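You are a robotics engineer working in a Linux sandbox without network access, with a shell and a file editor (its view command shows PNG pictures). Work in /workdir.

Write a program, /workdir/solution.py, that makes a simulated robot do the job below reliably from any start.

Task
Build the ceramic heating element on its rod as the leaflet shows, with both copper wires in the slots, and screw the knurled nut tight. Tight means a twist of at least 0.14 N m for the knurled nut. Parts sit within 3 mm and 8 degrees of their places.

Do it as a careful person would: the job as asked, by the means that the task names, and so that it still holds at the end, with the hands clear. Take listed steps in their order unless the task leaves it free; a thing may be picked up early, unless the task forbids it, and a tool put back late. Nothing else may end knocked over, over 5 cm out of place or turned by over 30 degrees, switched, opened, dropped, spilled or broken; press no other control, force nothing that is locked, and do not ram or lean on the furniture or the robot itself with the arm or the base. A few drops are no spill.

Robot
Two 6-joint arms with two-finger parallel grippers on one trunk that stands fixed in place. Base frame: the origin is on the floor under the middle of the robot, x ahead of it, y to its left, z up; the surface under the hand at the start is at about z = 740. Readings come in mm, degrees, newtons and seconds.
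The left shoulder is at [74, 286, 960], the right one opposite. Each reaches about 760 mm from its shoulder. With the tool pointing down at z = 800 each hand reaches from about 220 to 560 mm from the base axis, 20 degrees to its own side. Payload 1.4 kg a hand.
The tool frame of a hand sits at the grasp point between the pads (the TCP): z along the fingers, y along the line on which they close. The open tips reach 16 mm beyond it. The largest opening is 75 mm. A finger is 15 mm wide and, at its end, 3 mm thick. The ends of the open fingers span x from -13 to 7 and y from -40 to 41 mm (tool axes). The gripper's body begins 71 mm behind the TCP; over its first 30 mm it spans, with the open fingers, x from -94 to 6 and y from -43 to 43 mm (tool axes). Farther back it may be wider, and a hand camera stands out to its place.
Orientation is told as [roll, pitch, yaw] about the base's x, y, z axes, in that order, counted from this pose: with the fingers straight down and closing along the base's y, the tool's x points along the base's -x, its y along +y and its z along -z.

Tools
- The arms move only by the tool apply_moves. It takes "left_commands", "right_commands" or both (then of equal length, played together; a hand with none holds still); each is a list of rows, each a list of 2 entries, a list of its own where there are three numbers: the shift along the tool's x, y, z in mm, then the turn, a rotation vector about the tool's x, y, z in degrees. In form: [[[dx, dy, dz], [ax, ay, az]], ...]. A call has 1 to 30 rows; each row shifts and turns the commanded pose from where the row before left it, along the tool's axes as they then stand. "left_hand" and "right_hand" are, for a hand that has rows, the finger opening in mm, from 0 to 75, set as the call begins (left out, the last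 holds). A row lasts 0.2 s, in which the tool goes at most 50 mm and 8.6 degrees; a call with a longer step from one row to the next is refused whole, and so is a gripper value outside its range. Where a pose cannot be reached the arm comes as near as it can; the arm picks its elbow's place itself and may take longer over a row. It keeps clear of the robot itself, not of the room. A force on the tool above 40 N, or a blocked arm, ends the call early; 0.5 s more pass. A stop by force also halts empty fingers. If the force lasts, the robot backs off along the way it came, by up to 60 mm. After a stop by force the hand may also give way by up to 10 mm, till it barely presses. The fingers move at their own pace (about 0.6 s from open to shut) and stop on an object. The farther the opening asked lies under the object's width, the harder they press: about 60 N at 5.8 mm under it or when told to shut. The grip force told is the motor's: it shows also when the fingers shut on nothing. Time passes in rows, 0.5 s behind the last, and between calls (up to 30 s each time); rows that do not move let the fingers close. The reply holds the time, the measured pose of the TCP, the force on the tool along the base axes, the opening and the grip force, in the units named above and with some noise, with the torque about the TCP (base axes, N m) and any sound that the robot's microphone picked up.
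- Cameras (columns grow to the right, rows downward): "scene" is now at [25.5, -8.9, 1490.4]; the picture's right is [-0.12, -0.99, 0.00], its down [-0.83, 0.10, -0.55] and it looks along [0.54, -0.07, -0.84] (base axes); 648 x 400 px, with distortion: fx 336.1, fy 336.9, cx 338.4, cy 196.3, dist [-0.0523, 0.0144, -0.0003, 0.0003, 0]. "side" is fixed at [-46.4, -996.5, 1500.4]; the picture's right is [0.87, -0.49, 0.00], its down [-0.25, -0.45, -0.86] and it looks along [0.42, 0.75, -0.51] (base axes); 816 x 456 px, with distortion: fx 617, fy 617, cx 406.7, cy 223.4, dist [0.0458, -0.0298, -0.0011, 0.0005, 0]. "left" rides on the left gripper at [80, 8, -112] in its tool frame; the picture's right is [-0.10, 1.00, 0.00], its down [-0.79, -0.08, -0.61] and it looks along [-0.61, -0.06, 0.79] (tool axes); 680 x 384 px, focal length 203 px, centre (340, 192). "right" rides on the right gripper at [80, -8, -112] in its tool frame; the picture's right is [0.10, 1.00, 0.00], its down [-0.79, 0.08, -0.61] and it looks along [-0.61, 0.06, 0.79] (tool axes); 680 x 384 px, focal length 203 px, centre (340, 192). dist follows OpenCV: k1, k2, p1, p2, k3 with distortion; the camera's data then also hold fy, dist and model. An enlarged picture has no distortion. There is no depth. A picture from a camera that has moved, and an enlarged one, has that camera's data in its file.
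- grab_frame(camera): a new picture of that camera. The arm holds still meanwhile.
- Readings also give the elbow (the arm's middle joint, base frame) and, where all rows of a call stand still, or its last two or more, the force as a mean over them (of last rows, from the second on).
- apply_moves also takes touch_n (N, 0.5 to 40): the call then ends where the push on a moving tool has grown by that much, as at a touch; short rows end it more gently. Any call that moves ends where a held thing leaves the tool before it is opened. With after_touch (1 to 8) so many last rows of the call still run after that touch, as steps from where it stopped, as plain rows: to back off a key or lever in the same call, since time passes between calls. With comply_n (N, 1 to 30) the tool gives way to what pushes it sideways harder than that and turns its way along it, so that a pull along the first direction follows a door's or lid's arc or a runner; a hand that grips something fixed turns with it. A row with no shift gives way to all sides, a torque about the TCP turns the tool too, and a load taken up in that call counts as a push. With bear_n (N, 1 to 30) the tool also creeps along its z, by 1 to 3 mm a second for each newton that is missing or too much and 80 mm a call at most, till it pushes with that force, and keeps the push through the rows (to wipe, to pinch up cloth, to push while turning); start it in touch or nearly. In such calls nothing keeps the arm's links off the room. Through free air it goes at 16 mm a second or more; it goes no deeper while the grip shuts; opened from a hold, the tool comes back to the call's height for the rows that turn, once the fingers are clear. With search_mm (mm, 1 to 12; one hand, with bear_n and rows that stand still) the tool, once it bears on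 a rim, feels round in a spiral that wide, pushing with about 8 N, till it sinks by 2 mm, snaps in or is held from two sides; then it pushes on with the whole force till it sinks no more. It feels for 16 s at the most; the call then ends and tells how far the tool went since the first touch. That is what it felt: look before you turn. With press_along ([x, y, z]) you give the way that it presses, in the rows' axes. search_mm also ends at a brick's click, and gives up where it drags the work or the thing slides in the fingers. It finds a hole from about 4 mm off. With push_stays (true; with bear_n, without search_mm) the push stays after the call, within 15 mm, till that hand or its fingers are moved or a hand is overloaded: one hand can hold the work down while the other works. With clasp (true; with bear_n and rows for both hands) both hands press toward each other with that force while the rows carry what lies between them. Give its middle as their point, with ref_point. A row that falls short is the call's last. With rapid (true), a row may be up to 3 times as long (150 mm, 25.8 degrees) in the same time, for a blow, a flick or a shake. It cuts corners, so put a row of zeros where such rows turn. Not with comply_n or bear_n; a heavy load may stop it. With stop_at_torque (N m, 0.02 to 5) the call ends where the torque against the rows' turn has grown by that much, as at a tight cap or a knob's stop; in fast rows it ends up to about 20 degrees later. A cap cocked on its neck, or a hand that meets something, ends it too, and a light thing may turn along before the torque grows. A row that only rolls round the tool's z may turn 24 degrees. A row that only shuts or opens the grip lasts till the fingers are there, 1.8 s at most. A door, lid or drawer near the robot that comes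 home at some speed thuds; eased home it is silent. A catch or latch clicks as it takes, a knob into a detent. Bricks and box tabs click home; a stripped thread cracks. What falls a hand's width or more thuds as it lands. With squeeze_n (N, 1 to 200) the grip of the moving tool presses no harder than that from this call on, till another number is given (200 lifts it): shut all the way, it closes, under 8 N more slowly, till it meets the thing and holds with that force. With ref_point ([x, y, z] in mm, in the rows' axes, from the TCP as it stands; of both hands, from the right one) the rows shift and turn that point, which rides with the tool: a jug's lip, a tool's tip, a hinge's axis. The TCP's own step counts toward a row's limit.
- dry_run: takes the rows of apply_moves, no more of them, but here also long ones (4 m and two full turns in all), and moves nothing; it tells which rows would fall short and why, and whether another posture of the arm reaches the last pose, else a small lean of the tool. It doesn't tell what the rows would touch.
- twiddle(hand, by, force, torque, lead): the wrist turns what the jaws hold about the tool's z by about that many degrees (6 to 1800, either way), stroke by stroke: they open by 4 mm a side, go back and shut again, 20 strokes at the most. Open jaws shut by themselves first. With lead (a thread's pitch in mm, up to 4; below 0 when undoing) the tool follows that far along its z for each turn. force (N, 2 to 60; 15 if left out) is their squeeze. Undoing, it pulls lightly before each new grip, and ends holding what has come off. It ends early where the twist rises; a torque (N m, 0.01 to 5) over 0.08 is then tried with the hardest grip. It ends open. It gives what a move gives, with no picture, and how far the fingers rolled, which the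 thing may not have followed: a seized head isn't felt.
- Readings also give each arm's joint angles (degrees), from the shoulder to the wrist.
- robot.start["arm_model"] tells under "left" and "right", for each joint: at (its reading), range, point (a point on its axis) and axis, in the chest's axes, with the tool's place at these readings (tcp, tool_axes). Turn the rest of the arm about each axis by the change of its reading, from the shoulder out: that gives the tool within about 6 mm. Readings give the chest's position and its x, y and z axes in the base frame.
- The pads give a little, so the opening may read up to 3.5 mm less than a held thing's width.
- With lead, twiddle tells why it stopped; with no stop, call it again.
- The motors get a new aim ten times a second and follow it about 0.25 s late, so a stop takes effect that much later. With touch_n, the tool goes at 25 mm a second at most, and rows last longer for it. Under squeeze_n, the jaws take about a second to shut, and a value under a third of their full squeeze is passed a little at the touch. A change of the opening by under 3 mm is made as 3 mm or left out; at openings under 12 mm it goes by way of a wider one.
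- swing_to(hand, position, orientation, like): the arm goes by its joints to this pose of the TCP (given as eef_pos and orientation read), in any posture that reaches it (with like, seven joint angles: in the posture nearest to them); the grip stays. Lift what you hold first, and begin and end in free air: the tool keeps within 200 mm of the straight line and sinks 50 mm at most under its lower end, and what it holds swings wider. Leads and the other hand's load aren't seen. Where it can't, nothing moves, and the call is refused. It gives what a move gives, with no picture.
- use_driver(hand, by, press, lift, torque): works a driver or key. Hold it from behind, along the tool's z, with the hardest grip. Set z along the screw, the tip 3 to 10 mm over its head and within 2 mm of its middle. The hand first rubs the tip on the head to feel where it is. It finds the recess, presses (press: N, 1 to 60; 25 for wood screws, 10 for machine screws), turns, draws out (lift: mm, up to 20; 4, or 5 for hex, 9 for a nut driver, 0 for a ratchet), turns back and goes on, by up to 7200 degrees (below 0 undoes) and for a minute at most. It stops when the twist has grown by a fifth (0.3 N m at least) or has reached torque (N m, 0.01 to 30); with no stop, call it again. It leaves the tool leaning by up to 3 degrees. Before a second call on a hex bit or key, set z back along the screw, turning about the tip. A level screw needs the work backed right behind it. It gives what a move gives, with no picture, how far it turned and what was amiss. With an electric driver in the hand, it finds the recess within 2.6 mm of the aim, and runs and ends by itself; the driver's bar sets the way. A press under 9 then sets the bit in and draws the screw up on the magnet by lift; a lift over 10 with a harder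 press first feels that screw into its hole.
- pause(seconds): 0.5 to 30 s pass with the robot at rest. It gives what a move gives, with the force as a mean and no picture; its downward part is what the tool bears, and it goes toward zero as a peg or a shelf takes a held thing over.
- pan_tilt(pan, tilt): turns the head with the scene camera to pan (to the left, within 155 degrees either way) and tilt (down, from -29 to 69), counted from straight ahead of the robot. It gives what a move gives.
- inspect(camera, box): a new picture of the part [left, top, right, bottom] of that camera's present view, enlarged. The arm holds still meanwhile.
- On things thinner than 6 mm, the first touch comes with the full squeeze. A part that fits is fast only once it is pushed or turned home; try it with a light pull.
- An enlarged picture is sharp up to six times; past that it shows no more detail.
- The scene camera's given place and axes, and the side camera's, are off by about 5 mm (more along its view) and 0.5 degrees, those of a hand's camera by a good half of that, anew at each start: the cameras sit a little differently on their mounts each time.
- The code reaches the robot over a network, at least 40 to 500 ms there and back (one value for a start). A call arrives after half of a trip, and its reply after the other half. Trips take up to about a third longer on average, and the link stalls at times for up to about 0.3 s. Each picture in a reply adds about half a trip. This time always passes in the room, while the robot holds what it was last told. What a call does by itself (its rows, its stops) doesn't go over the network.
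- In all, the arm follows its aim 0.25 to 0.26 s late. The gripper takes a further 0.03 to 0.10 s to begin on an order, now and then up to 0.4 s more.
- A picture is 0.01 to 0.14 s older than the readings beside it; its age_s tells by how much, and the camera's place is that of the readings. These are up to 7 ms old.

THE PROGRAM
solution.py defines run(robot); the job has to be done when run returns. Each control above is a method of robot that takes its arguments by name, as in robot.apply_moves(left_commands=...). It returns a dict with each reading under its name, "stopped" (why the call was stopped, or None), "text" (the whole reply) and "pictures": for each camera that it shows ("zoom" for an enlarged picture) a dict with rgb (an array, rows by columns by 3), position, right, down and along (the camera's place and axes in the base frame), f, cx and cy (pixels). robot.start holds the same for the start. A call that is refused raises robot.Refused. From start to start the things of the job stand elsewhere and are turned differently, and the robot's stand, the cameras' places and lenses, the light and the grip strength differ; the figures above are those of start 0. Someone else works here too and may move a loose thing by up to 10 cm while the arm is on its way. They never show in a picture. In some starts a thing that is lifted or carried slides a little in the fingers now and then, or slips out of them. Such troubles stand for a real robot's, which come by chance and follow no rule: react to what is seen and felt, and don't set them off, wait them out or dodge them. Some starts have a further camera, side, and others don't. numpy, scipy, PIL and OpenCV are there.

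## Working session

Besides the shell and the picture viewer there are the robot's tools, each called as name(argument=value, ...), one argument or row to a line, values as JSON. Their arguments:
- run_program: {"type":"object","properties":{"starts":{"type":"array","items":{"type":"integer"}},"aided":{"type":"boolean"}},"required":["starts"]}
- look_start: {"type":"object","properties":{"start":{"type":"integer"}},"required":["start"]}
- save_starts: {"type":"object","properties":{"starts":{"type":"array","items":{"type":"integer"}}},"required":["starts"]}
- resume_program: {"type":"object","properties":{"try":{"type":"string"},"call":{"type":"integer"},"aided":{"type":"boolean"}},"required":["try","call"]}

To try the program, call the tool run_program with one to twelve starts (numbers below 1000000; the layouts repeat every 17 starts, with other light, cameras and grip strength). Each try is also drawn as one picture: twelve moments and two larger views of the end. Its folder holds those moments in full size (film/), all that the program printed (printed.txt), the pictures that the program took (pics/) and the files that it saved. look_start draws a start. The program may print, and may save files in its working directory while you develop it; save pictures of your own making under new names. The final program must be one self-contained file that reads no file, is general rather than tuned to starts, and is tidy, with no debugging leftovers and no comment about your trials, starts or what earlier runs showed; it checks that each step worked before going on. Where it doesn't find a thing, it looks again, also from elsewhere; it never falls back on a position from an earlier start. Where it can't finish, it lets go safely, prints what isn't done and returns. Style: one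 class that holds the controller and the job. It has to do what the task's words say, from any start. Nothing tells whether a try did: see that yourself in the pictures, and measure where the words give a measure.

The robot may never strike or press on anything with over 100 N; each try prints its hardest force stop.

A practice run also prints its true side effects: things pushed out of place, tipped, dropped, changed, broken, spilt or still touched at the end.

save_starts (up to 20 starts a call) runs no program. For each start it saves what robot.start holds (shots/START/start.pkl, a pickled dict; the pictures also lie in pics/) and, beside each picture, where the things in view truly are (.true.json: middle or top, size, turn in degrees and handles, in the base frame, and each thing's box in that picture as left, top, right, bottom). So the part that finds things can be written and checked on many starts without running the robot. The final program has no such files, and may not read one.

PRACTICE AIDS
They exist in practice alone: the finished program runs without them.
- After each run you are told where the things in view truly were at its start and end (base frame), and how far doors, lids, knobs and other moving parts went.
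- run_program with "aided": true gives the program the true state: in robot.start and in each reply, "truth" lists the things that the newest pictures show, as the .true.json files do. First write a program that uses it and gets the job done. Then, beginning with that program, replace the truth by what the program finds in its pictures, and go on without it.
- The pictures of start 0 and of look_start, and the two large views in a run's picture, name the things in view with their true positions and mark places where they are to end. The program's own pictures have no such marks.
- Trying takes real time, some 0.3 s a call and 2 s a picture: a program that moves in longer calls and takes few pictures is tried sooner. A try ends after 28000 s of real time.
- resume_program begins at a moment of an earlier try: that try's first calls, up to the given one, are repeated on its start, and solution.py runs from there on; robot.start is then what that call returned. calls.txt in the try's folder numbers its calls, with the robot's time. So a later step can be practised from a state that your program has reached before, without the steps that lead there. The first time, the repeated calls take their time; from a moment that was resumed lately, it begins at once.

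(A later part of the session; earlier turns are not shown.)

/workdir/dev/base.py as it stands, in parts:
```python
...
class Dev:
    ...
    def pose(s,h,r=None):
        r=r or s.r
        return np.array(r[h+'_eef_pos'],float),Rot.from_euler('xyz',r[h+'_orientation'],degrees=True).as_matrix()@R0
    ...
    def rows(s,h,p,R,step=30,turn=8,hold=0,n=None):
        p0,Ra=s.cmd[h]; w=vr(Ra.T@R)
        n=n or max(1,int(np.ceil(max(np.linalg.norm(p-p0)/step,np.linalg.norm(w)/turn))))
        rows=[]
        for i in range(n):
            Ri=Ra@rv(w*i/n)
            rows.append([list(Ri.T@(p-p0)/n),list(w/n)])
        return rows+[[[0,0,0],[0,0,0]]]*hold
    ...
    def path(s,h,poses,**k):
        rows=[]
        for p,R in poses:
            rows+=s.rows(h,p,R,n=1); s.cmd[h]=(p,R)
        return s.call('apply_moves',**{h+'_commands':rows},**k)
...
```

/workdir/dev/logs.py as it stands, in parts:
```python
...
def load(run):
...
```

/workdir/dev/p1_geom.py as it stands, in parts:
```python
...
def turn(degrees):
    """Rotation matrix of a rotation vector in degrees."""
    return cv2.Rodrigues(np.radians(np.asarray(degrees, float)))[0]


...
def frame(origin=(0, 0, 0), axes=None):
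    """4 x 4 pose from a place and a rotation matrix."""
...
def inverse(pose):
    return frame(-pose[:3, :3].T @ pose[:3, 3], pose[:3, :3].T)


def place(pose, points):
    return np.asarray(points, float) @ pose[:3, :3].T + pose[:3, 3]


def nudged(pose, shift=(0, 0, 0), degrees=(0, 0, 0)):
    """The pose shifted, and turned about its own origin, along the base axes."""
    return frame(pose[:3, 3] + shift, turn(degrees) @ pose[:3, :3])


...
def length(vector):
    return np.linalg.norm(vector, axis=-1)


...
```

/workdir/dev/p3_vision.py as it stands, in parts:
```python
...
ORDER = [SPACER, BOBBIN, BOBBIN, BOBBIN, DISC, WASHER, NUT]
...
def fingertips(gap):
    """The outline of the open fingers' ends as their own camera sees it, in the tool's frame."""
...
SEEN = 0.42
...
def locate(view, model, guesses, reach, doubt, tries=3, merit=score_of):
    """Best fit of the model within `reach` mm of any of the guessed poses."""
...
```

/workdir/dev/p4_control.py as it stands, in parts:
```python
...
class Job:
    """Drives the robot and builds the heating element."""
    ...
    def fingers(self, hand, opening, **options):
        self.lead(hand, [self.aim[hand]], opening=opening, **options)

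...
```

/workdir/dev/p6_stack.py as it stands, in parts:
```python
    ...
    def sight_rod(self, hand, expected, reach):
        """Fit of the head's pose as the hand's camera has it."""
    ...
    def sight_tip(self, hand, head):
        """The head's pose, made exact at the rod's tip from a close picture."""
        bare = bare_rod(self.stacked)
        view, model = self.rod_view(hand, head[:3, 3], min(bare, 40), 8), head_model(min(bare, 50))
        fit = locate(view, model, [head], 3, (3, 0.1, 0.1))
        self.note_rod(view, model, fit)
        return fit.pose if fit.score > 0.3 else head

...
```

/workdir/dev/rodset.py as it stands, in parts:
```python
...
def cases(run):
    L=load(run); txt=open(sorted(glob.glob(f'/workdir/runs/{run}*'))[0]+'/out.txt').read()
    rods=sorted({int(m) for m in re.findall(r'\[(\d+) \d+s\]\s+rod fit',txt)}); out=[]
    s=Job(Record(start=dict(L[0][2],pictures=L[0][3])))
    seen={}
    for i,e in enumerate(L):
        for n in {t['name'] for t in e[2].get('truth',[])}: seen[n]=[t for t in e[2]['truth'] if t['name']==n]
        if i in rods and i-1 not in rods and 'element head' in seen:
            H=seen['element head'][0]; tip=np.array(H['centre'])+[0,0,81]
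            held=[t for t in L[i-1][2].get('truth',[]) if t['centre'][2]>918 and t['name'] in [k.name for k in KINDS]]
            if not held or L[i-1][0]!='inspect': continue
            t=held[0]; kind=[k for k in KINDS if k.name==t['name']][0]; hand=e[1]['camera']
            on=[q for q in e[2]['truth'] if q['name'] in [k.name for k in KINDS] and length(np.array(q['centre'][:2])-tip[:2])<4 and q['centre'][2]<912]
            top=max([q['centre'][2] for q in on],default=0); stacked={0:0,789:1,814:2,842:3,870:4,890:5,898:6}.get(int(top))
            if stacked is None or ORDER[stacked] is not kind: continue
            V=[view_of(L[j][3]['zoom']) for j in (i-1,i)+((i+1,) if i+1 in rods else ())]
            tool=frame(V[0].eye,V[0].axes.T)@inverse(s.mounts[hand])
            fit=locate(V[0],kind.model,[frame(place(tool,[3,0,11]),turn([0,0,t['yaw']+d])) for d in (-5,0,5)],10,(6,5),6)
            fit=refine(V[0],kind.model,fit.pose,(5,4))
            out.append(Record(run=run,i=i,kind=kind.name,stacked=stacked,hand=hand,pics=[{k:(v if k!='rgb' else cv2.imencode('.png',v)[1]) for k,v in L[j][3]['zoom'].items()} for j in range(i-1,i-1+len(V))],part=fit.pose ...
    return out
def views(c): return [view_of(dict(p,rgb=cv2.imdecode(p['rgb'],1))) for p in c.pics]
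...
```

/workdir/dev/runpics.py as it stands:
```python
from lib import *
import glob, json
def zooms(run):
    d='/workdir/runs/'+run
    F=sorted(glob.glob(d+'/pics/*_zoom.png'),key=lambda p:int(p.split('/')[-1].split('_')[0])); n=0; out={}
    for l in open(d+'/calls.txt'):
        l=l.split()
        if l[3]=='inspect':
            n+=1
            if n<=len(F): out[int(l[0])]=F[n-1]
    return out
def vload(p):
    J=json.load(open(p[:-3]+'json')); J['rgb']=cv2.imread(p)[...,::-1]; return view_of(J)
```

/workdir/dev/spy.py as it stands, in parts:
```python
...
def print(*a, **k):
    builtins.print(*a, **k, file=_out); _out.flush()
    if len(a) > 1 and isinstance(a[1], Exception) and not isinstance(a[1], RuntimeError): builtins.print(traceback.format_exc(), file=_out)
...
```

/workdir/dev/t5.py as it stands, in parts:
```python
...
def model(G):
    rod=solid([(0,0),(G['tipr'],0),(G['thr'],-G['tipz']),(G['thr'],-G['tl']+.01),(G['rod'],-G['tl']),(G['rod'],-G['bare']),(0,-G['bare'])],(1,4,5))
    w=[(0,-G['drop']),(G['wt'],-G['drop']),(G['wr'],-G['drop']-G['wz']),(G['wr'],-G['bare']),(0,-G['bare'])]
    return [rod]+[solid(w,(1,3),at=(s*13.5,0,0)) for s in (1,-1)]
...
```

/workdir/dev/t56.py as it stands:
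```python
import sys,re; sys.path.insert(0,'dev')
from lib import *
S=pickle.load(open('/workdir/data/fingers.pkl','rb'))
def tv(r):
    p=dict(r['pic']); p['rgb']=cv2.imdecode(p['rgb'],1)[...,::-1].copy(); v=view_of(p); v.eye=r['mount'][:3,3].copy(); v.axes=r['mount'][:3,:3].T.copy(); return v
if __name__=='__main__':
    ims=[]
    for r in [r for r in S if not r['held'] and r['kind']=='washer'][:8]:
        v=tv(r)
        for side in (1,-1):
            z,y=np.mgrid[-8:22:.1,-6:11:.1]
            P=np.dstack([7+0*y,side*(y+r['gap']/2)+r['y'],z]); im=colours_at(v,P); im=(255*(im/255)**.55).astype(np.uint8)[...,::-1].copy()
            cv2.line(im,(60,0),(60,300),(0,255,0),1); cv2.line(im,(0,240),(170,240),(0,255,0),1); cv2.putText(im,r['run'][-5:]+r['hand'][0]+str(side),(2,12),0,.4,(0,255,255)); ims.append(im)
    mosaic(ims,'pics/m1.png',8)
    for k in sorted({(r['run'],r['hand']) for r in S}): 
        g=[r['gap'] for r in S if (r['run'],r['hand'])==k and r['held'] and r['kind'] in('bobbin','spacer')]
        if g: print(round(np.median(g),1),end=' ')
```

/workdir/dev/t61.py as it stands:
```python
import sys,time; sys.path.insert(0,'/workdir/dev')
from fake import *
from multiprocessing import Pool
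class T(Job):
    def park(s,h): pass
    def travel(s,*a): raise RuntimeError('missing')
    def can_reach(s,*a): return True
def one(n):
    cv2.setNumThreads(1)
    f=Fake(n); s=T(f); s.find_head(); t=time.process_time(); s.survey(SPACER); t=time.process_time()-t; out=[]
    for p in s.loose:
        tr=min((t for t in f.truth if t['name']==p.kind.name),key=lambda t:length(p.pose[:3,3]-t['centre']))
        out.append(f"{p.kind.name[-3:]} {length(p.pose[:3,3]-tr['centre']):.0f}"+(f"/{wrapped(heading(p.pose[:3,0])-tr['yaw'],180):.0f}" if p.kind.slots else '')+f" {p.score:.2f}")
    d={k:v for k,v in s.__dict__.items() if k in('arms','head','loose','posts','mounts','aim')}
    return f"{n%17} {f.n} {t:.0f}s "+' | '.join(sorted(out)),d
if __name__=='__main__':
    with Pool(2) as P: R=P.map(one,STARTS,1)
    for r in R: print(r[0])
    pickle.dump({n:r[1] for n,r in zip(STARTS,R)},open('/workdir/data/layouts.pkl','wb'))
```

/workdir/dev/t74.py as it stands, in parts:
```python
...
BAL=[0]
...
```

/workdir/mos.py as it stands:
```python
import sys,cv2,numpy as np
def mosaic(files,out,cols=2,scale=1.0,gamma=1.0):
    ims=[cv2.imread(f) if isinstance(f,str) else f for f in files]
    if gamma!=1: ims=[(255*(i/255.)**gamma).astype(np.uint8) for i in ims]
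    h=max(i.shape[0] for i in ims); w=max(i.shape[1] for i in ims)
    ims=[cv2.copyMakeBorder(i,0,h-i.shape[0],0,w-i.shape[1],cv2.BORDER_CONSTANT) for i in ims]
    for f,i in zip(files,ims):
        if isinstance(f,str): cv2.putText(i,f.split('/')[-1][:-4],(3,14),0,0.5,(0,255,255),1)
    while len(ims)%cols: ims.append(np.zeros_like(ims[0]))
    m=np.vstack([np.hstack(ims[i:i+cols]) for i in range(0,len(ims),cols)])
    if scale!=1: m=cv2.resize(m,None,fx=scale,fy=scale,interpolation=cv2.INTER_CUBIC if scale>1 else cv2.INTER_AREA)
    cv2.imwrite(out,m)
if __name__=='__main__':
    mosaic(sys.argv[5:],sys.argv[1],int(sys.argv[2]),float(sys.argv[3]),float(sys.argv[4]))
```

```bash
cd /workdir && export OMP_NUM_THREADS=1 OPENBLAS_NUM_THREADS=1 && (time python3 dev/t61.py > data/survey_d.txt); paste -d'\n' data/survey_c.txt data/survey_d.txt
```

```text
0 15 39s bin 4/0 0.75 | bin 5/1 0.75 | bin 7/0 0.72 | cer 4/1 0.78 | her 4 0.79 | isc 5 0.72 | nut 4 0.81
0 15 54s bin 4/0 0.75 | bin 5/1 0.75 | bin 7/0 0.72 | cer 4/1 0.78 | her 4 0.79 | isc 5 0.72 | nut 4 0.81
1 10 11s bin 2/-1 0.78 | bin 2/-1 0.80 | bin 3/-0 0.77 | cer 3/-1 0.76 | her 2 0.75 | isc 2 0.69 | nut 2 0.74
1 10 15s bin 2/-1 0.78 | bin 2/-1 0.80 | bin 3/-0 0.77 | cer 3/-1 0.76 | her 2 0.75 | isc 2 0.69 | nut 2 0.74
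9 6 6s bin 8/-0 0.73 | bin 8/-0 0.80 | bin 9/0 0.68 | cer 9/-0 0.77 | her 7 0.83 | isc 7 0.66 | nut 5 0.77
9 6 8s bin 8/-0 0.73 | bin 8/-0 0.80 | bin 9/0 0.68 | cer 9/-0 0.77 | her 7 0.83 | isc 7 0.66 | nut 5 0.77
10 11 12s bin 3/-0 0.71 | bin 4/-0 0.76 | bin 4/0 0.72 | cer 5/-0 0.79 | her 6 0.80 | isc 8 0.67 | nut 5 0.78
10 11 16s bin 3/-0 0.71 | bin 4/-0 0.76 | bin 4/0 0.72 | cer 5/-0 0.79 | her 6 0.80 | isc 8 0.67 | nut 5 0.78
11 10 11s bin 3/2 0.78 | bin 5/0 0.75 | bin 5/1 0.75 | cer 6/1 0.83 | her 6 0.77 | isc 6 0.69 | nut 5 0.81
11 10 15s bin 3/2 0.78 | bin 5/0 0.75 | bin 5/1 0.75 | cer 6/1 0.83 | her 6 0.77 | isc 6 0.69 | nut 5 0.81
15 14 9s bin 3/1 0.71 | bin 4/0 0.76 | bin 9/1 0.73 | cer 7/1 0.71 | her 5 0.82 | isc 8 0.64 | nut 4 0.85
15 14 12s bin 3/1 0.71 | bin 4/0 0.76 | bin 9/1 0.73 | cer 7/1 0.71 | her 5 0.82 | isc 8 0.64 | nut 4 0.85
16 20 81s bin 10/-0 0.74 | bin 11/-0 0.62 | bin 12/-0 0.71 | cer 13/1 0.59 | her 11 0.80 | isc 12 0.72 | nut 12 0.56
16 20 109s bin 10/-0 0.74 | bin 11/-0 0.65 | bin 12/-0 0.71 | cer 13/1 0.59 | her 11 0.80 | isc 12 0.72 | nut 12 0.56
5 7 9s bin 5/0 0.74 | bin 6/-0 0.69 | bin 8/0 0.74 | cer 8/-1 0.83 | her 8 0.76 | isc 9 0.69 | nut 8 0.77
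5 7 12s bin 5/0 0.74 | bin 6/-0 0.69 | bin 8/0 0.74 | cer 8/-1 0.83 | her 8 0.76 | isc 9 0.69 | nut 8 0.77
0 13 11s bin 10/-0 0.73 | bin 8/-1 0.71 | bin 9/-0 0.78 | cer 6/-1 0.74 | her 8 0.84 | isc 10 0.73 | nut 6 0.80
0 13 16s bin 10/-0 0.73 | bin 8/-1 0.71 | bin 9/-0 0.78 | cer 6/-1 0.74 | her 8 0.84 | isc 10 0.73 | nut 6 0.80
16 21 25s bin 4/0 0.77 | bin 4/1 0.72 | bin 5/0 0.74 | cer 7/0 0.62 | her 7 0.77 | isc 8 0.69 | nut 10 0.59
16 21 34s bin 4/0 0.77 | bin 4/1 0.72 | bin 5/0 0.74 | cer 7/0 0.62 | her 7 0.77 | isc 8 0.69 | nut 10 0.59
2 20 83s bin 10/0 0.81 | bin 5/-1 0.74 | bin 9/-1 0.65 | cer 6/-0 0.73 | her 8 0.75 | isc 10 0.70 | nut 8 0.78
2 20 100s bin 10/0 0.81 | bin 5/-1 0.74 | bin 9/-1 0.65 | cer 6/-0 0.73 | her 8 0.75 | isc 10 0.70 | nut 8 0.78
3 20 11s bin 5/0 0.70 | bin 6/0 0.72 | bin 6/0 0.72 | cer 2/0 0.82 | her 3 0.79 | isc 1 0.61 | nut 4 0.85
3 20 13s bin 5/0 0.70 | bin 6/0 0.72 | bin 6/0 0.72 | cer 2/0 0.82 | her 3 0.79 | isc 1 0.61 | nut 4 0.85
4 9 11s bin 10/-0 0.82 | bin 11/0 0.76 | bin 9/0 0.78 | cer 10/-0 0.73 | her 9 0.78 | isc 9 0.69 | nut 9 0.81
4 9 13s bin 10/0 0.83 | bin 11/0 0.76 | bin 9/0 0.78 | cer 10/-0 0.73 | her 9 0.78 | isc 9 0.69 | nut 9 0.81
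6 18 87s bin 10/0 0.75 | bin 9/1 0.53 | bin 9/1 0.80 | cer 9/0 0.84 | her 8 0.79 | isc 8 0.69 | nut 7 0.76
6 18 104s bin 10/0 0.75 | bin 9/1 0.53 | bin 9/1 0.80 | cer 9/0 0.84 | her 8 0.79 | isc 8 0.69 | nut 7 0.76
7 10 9s bin 11/-0 0.74 | bin 12/-0 0.77 | bin 12/-0 0.77 | cer 12/0 0.73 | her 11 0.78 | isc 12 0.67 | nut 10 0.85
7 10 10s bin 11/-0 0.74 | bin 12/-0 0.77 | bin 12/-0 0.77 | cer 12/0 0.73 | her 11 0.78 | isc 12 0.67 | nut 10 0.85
8 11 13s bin 11/0 0.77 | bin 12/-0 0.71 | bin 12/0 0.73 | cer 12/0 0.71 | her 12 0.83 | isc 13 0.71 | nut 12 0.79
8 11 16s bin 11/0 0.77 | bin 12/-1 0.71 | bin 12/0 0.73 | cer 12/0 0.71 | her 12 0.83 | isc 13 0.71 | nut 12 0.79
12 10 8s bin 6/-0 0.72 | bin 6/0 0.77 | bin 7/0 0.69 | cer 4/0 0.84 | her 5 0.78 | isc 5 0.67 | nut 4 0.77
12 10 10s bin 6/-0 0.72 | bin 6/0 0.77 | bin 7/0 0.69 | cer 4/0 0.84 | her 5 0.78 | isc 5 0.67 | nut 4 0.77
13 16 79s bin 4/1 0.79 | bin 5/-0 0.70 | bin 7/0 0.63 | cer 5/0 0.75 | her 5 0.78 | isc 7 0.68 | nut 6 0.76
13 16 100s bin 4/1 0.79 | bin 5/-0 0.70 | bin 7/0 0.63 | cer 5/0 0.75 | her 5 0.78 | isc 7 0.68 | nut 6 0.76
real	6m37.745s
user	11m40.662s
sys	0m4.890s
```

```bash
cd /workdir && export OMP_NUM_THREADS=1 OPENBLAS_NUM_THREADS=1 && time python3 dev/rodset.py $(ls runs | grep -E '^(027|028|031|051)_') > /tmp/rodset.txt; wc /tmp/rodset.txt; cat dev/t55.py | head -30
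```

```text
  36  252 2556 /tmp/rodset.txt
# collect hand views with open fingers near a part
import sys,re; sys.path.insert(0,'dev')
from lib import *
import glob
out=[]
for d in sorted(glob.glob('runs/02[567]_*')):
    try: L=pickle.load(open(d+'/log.pkl','rb'))
    except Exception: continue
    st=pickle.load(open(sorted(glob.glob(d+'/state_*.pkl'))[0],'rb')); Y={'left':[],'right':[]}; mine=[]; prev=None
    for line in open(d+'/out.txt'):
        m=re.match(r'\[(\d+) \d+s\] sight (\w) (.{6}) (\d+) sc (\S+) .*grip \[(.*?)\] gap (\S+)',line)
        if not m: continue
        hand='left' if m[2]=='l' else 'right'
        if m[4]=='8':
            Y[hand].append(float(m[6].split()[1]))
            if prev[4]=='6':
                for q in (prev,m): mine.append(dict(run=d[5:],i=int(q[1]),hand=hand,gap=float(q[7]),pic=L[int(q[1])][3]['zoom'],mount=st['mounts'][hand],kind=q[3],held=q is m))
        prev=m
    for r in mine: r['y']=np.median(Y[r['hand']])
    out+=mine
pickle.dump(out,open('data/fingers.pkl','wb')); print(len(out))
real	0m20.910s
user	0m18.270s
sys	0m2.148s
```

```bash
cd /workdir && export OMP_NUM_THREADS=1 OPENBLAS_NUM_THREADS=1 && cat > dev/t79.py <<'EOF'
import sys,warnings,time; sys.path.insert(0,'dev'); warnings.simplefilter('ignore')
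import t74; t74.BAL[0]=float(sys.argv[1])
from rodset import *
C=pickle.load(open('/tmp/rodset.pkl','rb')); N=turn([0,0,-90]); rows=[]; t0=time.time()
for n,c in enumerate(C):
    rng=np.random.default_rng(n)
    V=views(c); kind=ORDER[c.stacked]; far=c.rel[2]-kind.height/2>17
    for v in V[1:]: v.screens=[(partial(inside,kind.model[0]),c.part)]
    true=frame(c.part[:3,3]-c.rel,N); Z=turn([0,0,-c.az])
    err=lambda h:(Z@(N@place(inverse(h),c.part[:3,3])-c.rel))
    s=Job.__new__(Job); s.stacked=c.stacked; it=iter(V[1:]); s.rod_view=lambda *a:next(it)
    prior=nudged(true,np.clip(rng.normal(0,9,3),-17,17),rng.normal(0,1.5,3)*[0,0,1])
    f=s.sight_rod(c.hand,prior,24); h=f.pose
    if not far:
        it=iter(V[1:]); f=s.sight_rod(c.hand,nudged(h,Z.T@[rng.normal(0,3),rng.normal(0,1),rng.normal(0,1)]),5); h=f.pose
    if len(V)==3: h=s.sight_tip(c.hand,h)
    e=err(h)*[c.stacked!=5,1,1]; rows.append([c.stacked,far,*e,f.score])
    if length(e)>(6 if far else 3) or f.score<SEEN: print(c.run,c.i,c.stacked,'far' if far else 'near',round(c.az),e,round(f.score,2),round(c.score,2))
R=np.array(rows); print(len(R),R[:,2:].mean(0),R[:,2:].std(0),time.time()-t0)
S=pickle.load(open('/workdir/data/fingers.pkl','rb'))
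from t56 import tv
F=[]
for r in [r for r in S if not r['held']]:
    v=tv(r); f=locate(v,fingertips(r['gap']),[np.eye(4),frame(3*v.axes[2])],15,(20,1,30),6); F.append([f.score,f.pose[1,3]-r['y']])
F=np.array(F); print('fingers',len(F),(F[:,0]>.5).sum(),((F[:,0]>.5)&(abs(F[:,1])>1.5)).sum())
EOF
(python3 dev/t79.py 0 > /tmp/a.txt 2>&1 & python3 dev/t79.py 1 > /tmp/b.txt 2>&1; wait); head -5 /tmp/rodset.txt; cat /tmp/a.txt; echo; cat /tmp/b.txt
```

```text
027_start204 'types.SimpleNamespace' object has no attribute 'Refused'
027_start205 'types.SimpleNamespace' object has no attribute 'Refused'
027_start206 'types.SimpleNamespace' object has no attribute 'Refused'
027_start208 'types.SimpleNamespace' object has no attribute 'Refused'
027_start209 'types.SimpleNamespace' object has no attribute 'Refused'
Traceback (most recent call last):
  File "/workdir/dev/t79.py", line 19, in <module>
    R=np.array(rows); print(len(R),R[:,2:].mean(0),R[:,2:].std(0),time.time()-t0)
                                   ~^^^^^^
IndexError: too many indices for array: array is 1-dimensional, but 2 were indexed

Traceback (most recent call last):
  File "/workdir/dev/t79.py", line 19, in <module>
    R=np.array(rows); print(len(R),R[:,2:].mean(0),R[:,2:].std(0),time.time()-t0)
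                                   ~^^^^^^
IndexError: too many indices for array: array is 1-dimensional, but 2 were indexed
```

```bash
cd /workdir && export OMP_NUM_THREADS=1 OPENBLAS_NUM_THREADS=1 && sed -i 's/Job(Record(start=/Job(Record(Refused=KeyError,start=/' dev/rodset.py && python3 dev/rodset.py $(ls runs | grep -E '^(028|031|051)_') > /tmp/rodset.txt; head -3 /tmp/rodset.txt; ls -la /tmp/rodset.pkl; (python3 dev/t79.py 0 > /tmp/a.txt 2>&1 & python3 dev/t79.py 1 > /tmp/b.txt 2>&1; wait); cat /tmp/a.txt; echo; cat /tmp/b.txt
```

```text
028_start208 [(99, 0, 2, 23, 0.74), (104, 0, 3, 26, 0.38), (182, 1, 2, -26, 0.79), (186, 1, 3, -28, 0.77), (219, 2, 2, -31, 0.77), (225, 2, 3, -33, 0.74), (344, 3, 2, 32, 0.72), (351, 3, 3, 32, 0.72), (419, 4, 2, 33, 0.83), (423, 4, 3, 35, 0.84), (495, 5, 2, 34, 0.71), (499, 5, 3, 34, 0.7), (564, 6, 2, -4, 0.74), (570, 6, 3, -8, 0.72)]
028_start216 [(101, 0, 2, 45, 0.78), (107, 0, 3, 46, 0.76), (188, 1, 2, 24, 0.77), (194, 1, 3, 23, 0.45), (225, 2, 2, -31, 0.78), (229, 2, 3, -34, 0.75), (306, 3, 2, -25, 0.73), (310, 3, 3, -29, 0.72), (381, 4, 2, 42, 0.86), (385, 4, 3, 43, 0.85), (450, 5, 2, -24, 0.72), (454, 5, 3, -28, 0.68), (516, 6, 2, 5, 0.68), (520, 6, 3, 10, 0.69)]
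028_start222 [(93, 0, 2, -47, 0.81), (97, 0, 3, -47, 0.8), (170, 1, 2, -27, 0.77), (176, 1, 3, -30, 0.78), (210, 2, 2, 17, 0.79), (215, 2, 3, 17, 0.48), (286, 3, 2, -17, 0.84), (292, 3, 3, -19, 0.83), (430, 4, 2, 31, 0.85), (435, 4, 3, 33, 0.86)]
-rw-r--r-- 1 agent agent 277709205 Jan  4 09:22 /tmp/rodset.pkl
028_start208 104 0 near 26 [-2.62 -0.54  2.44] 0.81 0.38
028_start216 101 0 far 45 [-11.37   0.46  30.42] 0.62 0.78
028_start216 194 1 near 23 [-2.74  0.85  3.13] 0.72 0.45
028_start223 580 4 near 26 [-3.54  0.28  0.97] 0.56 0.75
028_start228 166 1 far -27 [-6.38  0.75  0.16] 0.8 0.76
028_start230 87 0 near 23 [-3.25  1.87  2.74] 0.6 0.67
028_start230 187 1 far 36 [-7.16 -0.78 12.92] 0.6 0.75
028_start230 193 1 near 37 [ 6.37  0.76 10.86] 0.55 0.77
028_start230 823 6 near 71 [ 7.94 -0.47 -2.34] 0.54 0.4
028_start236 178 1 far -20 [-10.02  -2.3   13.48] 0.67 0.78
031_start241 44 0 far 44 [-12.55  -0.11  31.99] 0.59 0.79
031_start242 42 0 far 23 [-8.17 -0.53  4.2 ] 0.68 0.72
031_start242 47 0 near 25 [-4.44  1.02  4.04] 0.7 0.71
031_start242 81 0 near 27 [-3.85 -0.86  3.75] 0.69 0.71
031_start246 122 2 far 14 [ 8.46  0.77 -0.98] 0.69 0.8
031_start247 42 0 far 21 [-6.34  0.78  2.28] 0.73 0.72
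031_start247 90 1 near 24 [ 6.4   0.5  -2.18] 0.67 0.73
031_start249 69 0 far 12 [-10.2   -0.55   4.03] 0.57 0.79
031_start249 143 2 far -18 [-9.92  0.67  0.39] 0.71 0.78
031_start249 228 4 near 30 [-3.23  1.37  0.47] 0.52 0.82
031_start252 48 0 far -25 [-6.88  0.59  1.75] 0.72 0.69
031_start252 287 5 near -38 [-0.    1.76  2.06] 0.37 0.67
031_start254 324 3 near 22 [ 1.05 -0.42  2.95] 0.6 0.69
031_start254 434 6 near 58 [-3.6  -1.01 -0.55] 0.56 0.61
051_start366 142 1 near 21 [-11.83  -0.81   4.87] 0.61 0.4
051_start366 155 1 near 21 [-3.92 -0.31  3.04] 0.57 0.49
051_start366 167 1 near 21 [ 3.97 -0.17  2.57] 0.52 0.29
051_start366 181 1 near 20 [14.79  2.93 -3.74] 0.59 0.32
051_start366 242 1 far -27 [ 8.55 -0.18  9.73] 0.76 0.77
051_start366 330 3 near -10 [ 5.13  0.78 -0.25] 0.48 0.73
051_start373 163 1 far -24 [-8.48  0.29  3.99] 0.72 0.78
051_start373 383 6 near 52 [ 6.    0.43 -1.49] 0.52 0.5
342 [-0.12  0.1   0.44  0.68] [2.55 0.69 2.86 0.09] 244.95360851287842
fingers 223 222 0

028_start208 99 0 far 23 [-6.33  1.01  2.36] 0.76 0.74
028_start208 104 0 near 26 [-2.62 -0.54  2.44] 0.81 0.38
028_start216 194 1 near 23 [-2.8   0.87  3.15] 0.72 0.45
028_start223 580 4 near 26 [-3.54  0.28  0.97] 0.56 0.75
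028_start230 87 0 near 23 [-6.7   0.65  2.86] 0.58 0.67
028_start230 193 1 near 37 [15.04 -0.7  -4.33] 0.52 0.77
028_start230 823 6 near 71 [ 7.94 -0.47 -2.34] 0.54 0.4
028_start236 178 1 far -20 [ 7.78  0.34 -3.45] 0.74 0.78
028_start236 183 1 near -23 [ 2.85  0.39 -1.2 ] 0.83 0.77
031_start242 42 0 far 23 [-8.   -0.49  4.14] 0.68 0.72
031_start242 47 0 near 25 [-4.46  1.03  4.01] 0.7 0.71
031_start245 51 0 near -16 [  2.3   -0.24 -26.65] 0.72 0.83
031_start246 122 2 far 14 [ 9.76  0.97 -3.28] 0.69 0.8
031_start246 300 6 near -7 [ 2.82  0.9  -0.57] 0.65 0.66
031_start247 42 0 far 21 [-5.87  0.74  2.13] 0.74 0.72
031_start247 90 1 near 24 [-2.71  0.13  3.55] 0.66 0.73
031_start249 69 0 far 12 [-9.81 -0.52  3.89] 0.57 0.79
031_start249 112 1 near 17 [ 7.34  0.33 -1.74] 0.52 0.74
031_start254 137 1 near 31 [ 2.82  0.25 -1.12] 0.62 0.68
031_start254 324 3 near 22 [ 1.05 -0.42  2.95] 0.6 0.69
031_start254 434 6 near 58 [-3.6  -1.01 -0.55] 0.56 0.61
051_start366 90 1 far 22 [8.01 1.85 1.62] 0.53 0.73
051_start366 95 1 near 23 [-4.94 -2.63  2.16] 0.58 0.42
051_start366 128 1 near 21 [-4.14 -1.36  2.49] 0.58 0.35
051_start366 142 1 near 21 [-11.91  -1.31   3.72] 0.61 0.4
051_start366 155 1 near 21 [-3.94 -0.31  3.05] 0.57 0.49
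051_start366 167 1 near 21 [-3.32  0.32  3.46] 0.55 0.29
051_start366 181 1 near 20 [16.88  2.74 -5.17] 0.58 0.32
051_start366 242 1 far -27 [ 9.86 -0.22  0.19] 0.67 0.77
051_start373 383 6 near 52 [ 6.    0.43 -1.49] 0.52 0.5
342 [ 0.18  0.1  -0.02  0.68] [2.47 0.68 1.78 0.09] 248.2731635570526
fingers 223 221 0
```

```bash
cd /workdir && awk '/STEP 1/{p=1} /STEP 2/{p=0} p' runs/051_start366/out.txt | grep -v settle | cut -c1-200 | head -75; python3 - <<'EOF'
import cv2,glob
from mos import mosaic
ims=[]
for p in sorted(glob.glob('runs/051_start366/v0*')):
    n=int(p.split('/v')[1][:4])
    if 83<=n<=116:
        im=cv2.imread(p); cv2.putText(im,str(n),(4,24),0,.75,(0,255,255),2); ims.append(im)
mosaic(ims[:12],'pics/m1.png',3,.75)
EOF
```

```text
[73 214s] STEP 1
[74 214s] PLAN wound bobbin [409. 134. 766.] right direct yaw 27 lean 46 cost 0.0 [ 3.  0. 10.] 3.0
[76 221s] sight r bobbin 30 sc 0.80 ag 0.75 [ 0.4  2.4  3.6 -2.7  3.1 -2.1] grip [31.7  4.8 43.6] gap 56.0 [(401, 139, 766, 95, 0)]
[79 226s] sight r bobbin 8 sc 0.78 ag 0.73 [ 1.5 -0.4  2.  -0.  -0.2 -0.2] grip [20.9 -0.1 32. ] gap 56.0 [(401, 139, 766, 95, 0)]
[84 240s] sight r bobbin 8 sc 0.80 ag 0.73 [ 1.2  1.9 -0.1  0.1 -0.1  0. ] grip [ 2.4  1.6 11. ] gap 56.0 [(401, 139, 766, 95, 0)]
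[87 245s] sight r bobbin 8 sc 0.75 ag 0.72 [ 1.  -1.3  0.3  0.1 -0.  -0.7] grip [ 1.9 -0.  11.1] gap 34.8 [(399, 133, 806, 94, 2)]
[89 249s] sight r bobbin 8 sc 0.73 ag 0.70 [ 0.1  0.1 -0.  -0.1  0.  -0. ] grip [ 1.8 -0.  11.2] gap 34.8 [(515, 42, 949, 92, 3)]
[90 249s]   rod fit 0.59 [ 5.   5.4 -3.9 -1.5  3.8  0.1]
[94 260s] sight r bobbin 8 sc 0.71 ag 0.68 [-0. -0. -0.  0.  0. -0.] grip [ 1.8 -0.  11.1] gap 34.8 [(523, 49, 930, 93, 0)]
[95 260s]   rod fit 0.58 [ 8.4 10.6 -3.6 -2.5  5.3 -0.1]
[96 260s]   rod fit 0.36 [ 8.7 10.9 -2.6 -2.3  4.9 -0.1]
[96 260s]   tip moved [0.3 0.3 1. ] az 23 err(fwd,left,up) [-9.7 -0.5  4.4] (520, 50, 833, -90, 0)
[103 283s] sight r bobbin 8 sc 0.70 ag 0.66 [-0.   0.   0.1 -0.2  0.6 -0.1] grip [ 1.8 -0.  11.1] gap 34.8 [(531, 57, 928, 92, 1)]
[105 285s] sight r bobbin 8 sc 0.70 ag 0.66 [ 0.  0. -0. -0.  0.  0.] grip [ 1.8 -0.  11.1] gap 34.8 [(533, 59, 928, 92, 0)]
[107 288s] sight r bobbin 8 sc 0.70 ag 0.67 [-0.  -0.   0.  -0.1  0.2 -0. ] grip [ 1.8 -0.  11. ] gap 34.8 [(535, 59, 928, 92, 0)]
[107 288s] ENTER wound bobbin False [-3.8  6.   6.1]
[112 299s] sight r bobbin 8 sc 0.69 ag 0.65 [-0.  0. -0.  0.  0. -0.] grip [ 1.8 -0.  11. ] gap 34.8 [(528, 56, 932, 92, 1)]
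[113 299s]   rod fit 0.57 [ 7.5  8.8 -0.4 -2.6  5.4 -1.8]
[114 299s]   rod fit 0.34 [ 7.4  9.1 -0.4 -2.6  5.4 -1.8]
[114 299s]   tip moved [-0.1  0.3  0. ] az 22 err(fwd,left,up) [-8.1 -1.   4.1] (520, 50, 833, -90, 0)
[119 314s] sight r bobbin 8 sc 0.70 ag 0.67 [-0.  -0.   0.  -0.   0.  -0.1] grip [ 1.8 -0.  11. ] gap 34.8 [(529, 55, 928, 91, 1)]
[121 316s] sight r bobbin 8 sc 0.71 ag 0.68 [ 0.  0.  0. -0.  0.  0.] grip [ 1.8 -0.  11. ] gap 34.8 [(530, 56, 928, 90, 1)]
[123 319s] sight r bobbin 8 sc 0.70 ag 0.67 [-0. -0. -0. -0.  0. -0.] grip [ 1.8 -0.  11. ] gap 34.8 [(530, 56, 928, 90, 1)]
[123 319s] ENTER wound bobbin False [-1.9  3.6  3.9]
[127 326s] sight r bobbin 8 sc 0.70 ag 0.66 [-0.  0. -0.  0.  0. -0.] grip [ 1.8 -0.  11. ] gap 34.8 [(528, 55, 933, 91, 1)]
[128 326s]   rod fit 0.57 [ 8.5  7.9 -0.3 -2.6  5.6 -1.3]
[129 326s]   rod fit 0.32 [ 8.4  8.3 -0.1 -2.5  5.6 -1.2]
[129 326s]   tip moved [-0.1  0.4  0.2] az 21 err(fwd,left,up) [-9.5 -1.4  4. ] (520, 50, 833, -90, 0)
[133 337s] sight r bobbin 8 sc 0.69 ag 0.66 [-0.  -0.   0.  -0.   0.  -0.1] grip [ 1.8 -0.  11. ] gap 34.8 [(533, 56, 928, 91, 1)]
[135 340s] sight r bobbin 8 sc 0.69 ag 0.67 [ 0.  0. -0. -0.  0.  0.] grip [ 1.8 -0.  11. ] gap 34.8 [(534, 57, 928, 91, 1)]
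[137 342s] sight r bobbin 8 sc 0.71 ag 0.68 [-0. -0.  0. -0.  0.  0.] grip [ 1.8 -0.  11. ] gap 34.8 [(535, 57, 928, 91, 1)]
[137 342s] ENTER wound bobbin False [-4.3  6.2  3.6]
[141 349s] sight r bobbin 8 sc 0.70 ag 0.65 [-0.  0.  0. -0.  0. -0.] grip [ 1.8  0.  11. ] gap 34.8 [(529, 53, 935, 91, 1)]
[142 349s]   rod fit 0.61 [ 9.8  9.5 -0.2 -3.1  6.7 -1.3]
[143 349s]   rod fit 0.37 [ 9.3  9.2 -1.5 -3.3  7.1 -1.3]
[143 349s]   tip moved [-0.6 -0.3 -1.4] az 21 err(fwd,left,up) [-11.6  -0.7   5. ] (520, 50, 833, -90, 0)
[146 357s] sight r bobbin 8 sc 0.70 ag 0.66 [-0.1  0.   0.  -0.1  0.3 -0.1] grip [ 1.8  0.  10.9] gap 34.8 [(532, 57, 927, 91, 3)]
[148 359s] sight r bobbin 8 sc 0.70 ag 0.66 [-0. -0. -0.  0.  0. -0.] grip [ 1.8  0.  10.9] gap 34.8 [(535, 59, 927, 91, 2)]
[150 362s] sight r bobbin 8 sc 0.69 ag 0.65 [-0. -0.  0. -0.  0. -0.] grip [ 1.8  0.  10.9] gap 34.8 [(536, 60, 927, 91, 2)]
[150 362s] ENTER wound bobbin False [-4.5  4.2  5.4]
[154 369s] sight r bobbin 8 sc 0.70 ag 0.67 [ 0.   0.  -0.   0.   0.1 -0. ] grip [ 1.8  0.  10.9] gap 34.8 [(532, 57, 931, 91, 3)]
[155 369s]   rod fit 0.57 [ 8.9  8.8  3.5 -3.6  7.4 -1.7]
[156 369s]   rod fit 0.38 [ 7.8  8.8  1.5 -3.9  8.3 -1.5]
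[156 369s]   tip moved [-1.1  0.  -2. ] az 21 err(fwd,left,up) [-12.   -1.9   4.1] (520, 50, 833, -90, 0)
[160 381s] sight r bobbin 8 sc 0.71 ag 0.67 [-0.1 -0.   0.  -0.2  0.4 -0.3] grip [ 1.9  0.1 10.9] gap 34.8 [(537, 60, 927, 91, 5)]
[162 384s] sight r bobbin 8 sc 0.68 ag 0.66 [ 0.  0.  0. -0. -0. -0.] grip [ 1.9  0.1 10.8] gap 34.8 [(536, 59, 909, 91, 6)]
[162 384s] ENTER wound bobbin False [ -2.7   5.6 -12.8]
[166 391s] sight r bobbin 8 sc 0.69 ag 0.68 [ 0.  0. -0.  0. -0. -0.] grip [ 1.9  0.1 10.9] gap 34.8 [(532, 57, 932, 91, 5)]
[167 391s]   rod fit 0.57 [ 9.   8.1  5.7 -4.3  8.6 -2.5]
[168 391s]   rod fit 0.34 [ 9.1  8.1  5.7 -4.4  8.7 -2.5]
[168 391s]   tip moved [ 0.  -0.1 -0. ] az 21 err(fwd,left,up) [-14.5  -1.    1.3] (520, 50, 833, -90, 0)
[171 399s] sight r bobbin 8 sc 0.71 ag 0.67 [-0.1 -0.   0.1 -0.2  0.3 -0.1] grip [ 1.9  0.  10.7] gap 34.8 [(530, 56, 927, 90, 6)]
[173 401s] sight r bobbin 8 sc 0.71 ag 0.67 [-0. -0.  0.  0.  0. -0.] grip [ 1.9  0.  10.7] gap 34.8 [(531, 57, 927, 90, 6)]
[175 404s] sight r bobbin 8 sc 0.71 ag 0.66 [ 0.  0. -0. -0.  0. -0.] grip [ 1.9  0.1 10.8] gap 34.8 [(533, 59, 927, 90, 5)]
[175 404s] ENTER wound bobbin False [-1.8  0.9 -1. ]
[180 414s] sight r bobbin 8 sc 0.69 ag 0.66 [ 0.   0.  -0.   0.  -0.  -0.1] grip [ 1.9  0.1 10.8] gap 34.8 [(535, 57, 940, 90, 5)]
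[181 414s]   rod fit 0.62 [ 0.9  4.8  5.1 -3.9  6.9 -6. ]
[182 414s]   rod fit 0.41 [ 0.7  4.7  4.8 -3.9  6.9 -6. ]
[182 414s]   tip moved [-0.2 -0.1 -0.3] az 20 err(fwd,left,up) [-7.7  0.1  3.5] (520, 50, 833, -90, 0)
[186 426s] sight r bobbin 8 sc 0.68 ag 0.68 [-0.  -0.   0.  -0.   0.  -0.1] grip [ 1.8  0.  10.7] gap 34.8 [(526, 53, 928, 87, 4)]
[188 428s] sight r bobbin 8 sc 0.67 ag 0.67 [-0. -0. -0. -0.  0. -0.] grip [ 1.9  0.  10.7] gap 34.8 [(527, 54, 928, 87, 4)]
[190 431s] sight r bobbin 8 sc 0.69 ag 0.68 [ 0.   0.   0.  -0.  -0.  -0.1] grip [ 1.8  0.1 10.7] gap 34.8 [(529, 56, 928, 86, 3)]
[190 431s] ENTER wound bobbin False [-4.7  7.7  0.5]
Setback: the wound bobbin does not go on the rod
[194 436s] SET DOWN
[200 447s]   lower [23.4  6. ] True [ 436.5 -158.3  773.7] lag -1.5 [0.2, 0.1, -0.7]
[205 454s] SEAT wound bobbin 0.22 off 13.8 [-10.9  -0.3  -8.5   1.7   1.    0.2] [(639, 39, 766, 137, 0)] [(520, 50, 833, -90, 0)]
[205 454s] STEP 1
[208 454s]   found wound bobbin 0.67 [ 443. -169.  768.] tilt 1 [(437, -161, 766, 84, 0)]
[219 454s]   found wound bobbin 0.48 [647. -36. 746.] tilt 50 [(622, -62, 766, 75, 0)]
[219 454s]   found wound bobbin 0.69 [642.  31. 775.] tilt 0 [(639, 39, 766, 137, 0)]
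[220 454s]   found thick washer 0.8 [467. -67. 764.] tilt 1 [(460, -60, 763, -90, 0)]
[220 454s]   found knurled nut 0.77 [ 464. -235.  764.] tilt 33 [(466, -231, 749, -85, 32)]
[220 454s]   found wound bobbin 0.67 [638. -71. 760.] tilt 3 [(622, -62, 766, 75, 0)]
[221 454s]   found end disc 0.61 [ 560. -169.  766.] tilt 2 [(550, -160, 767, -90, 0)]
```

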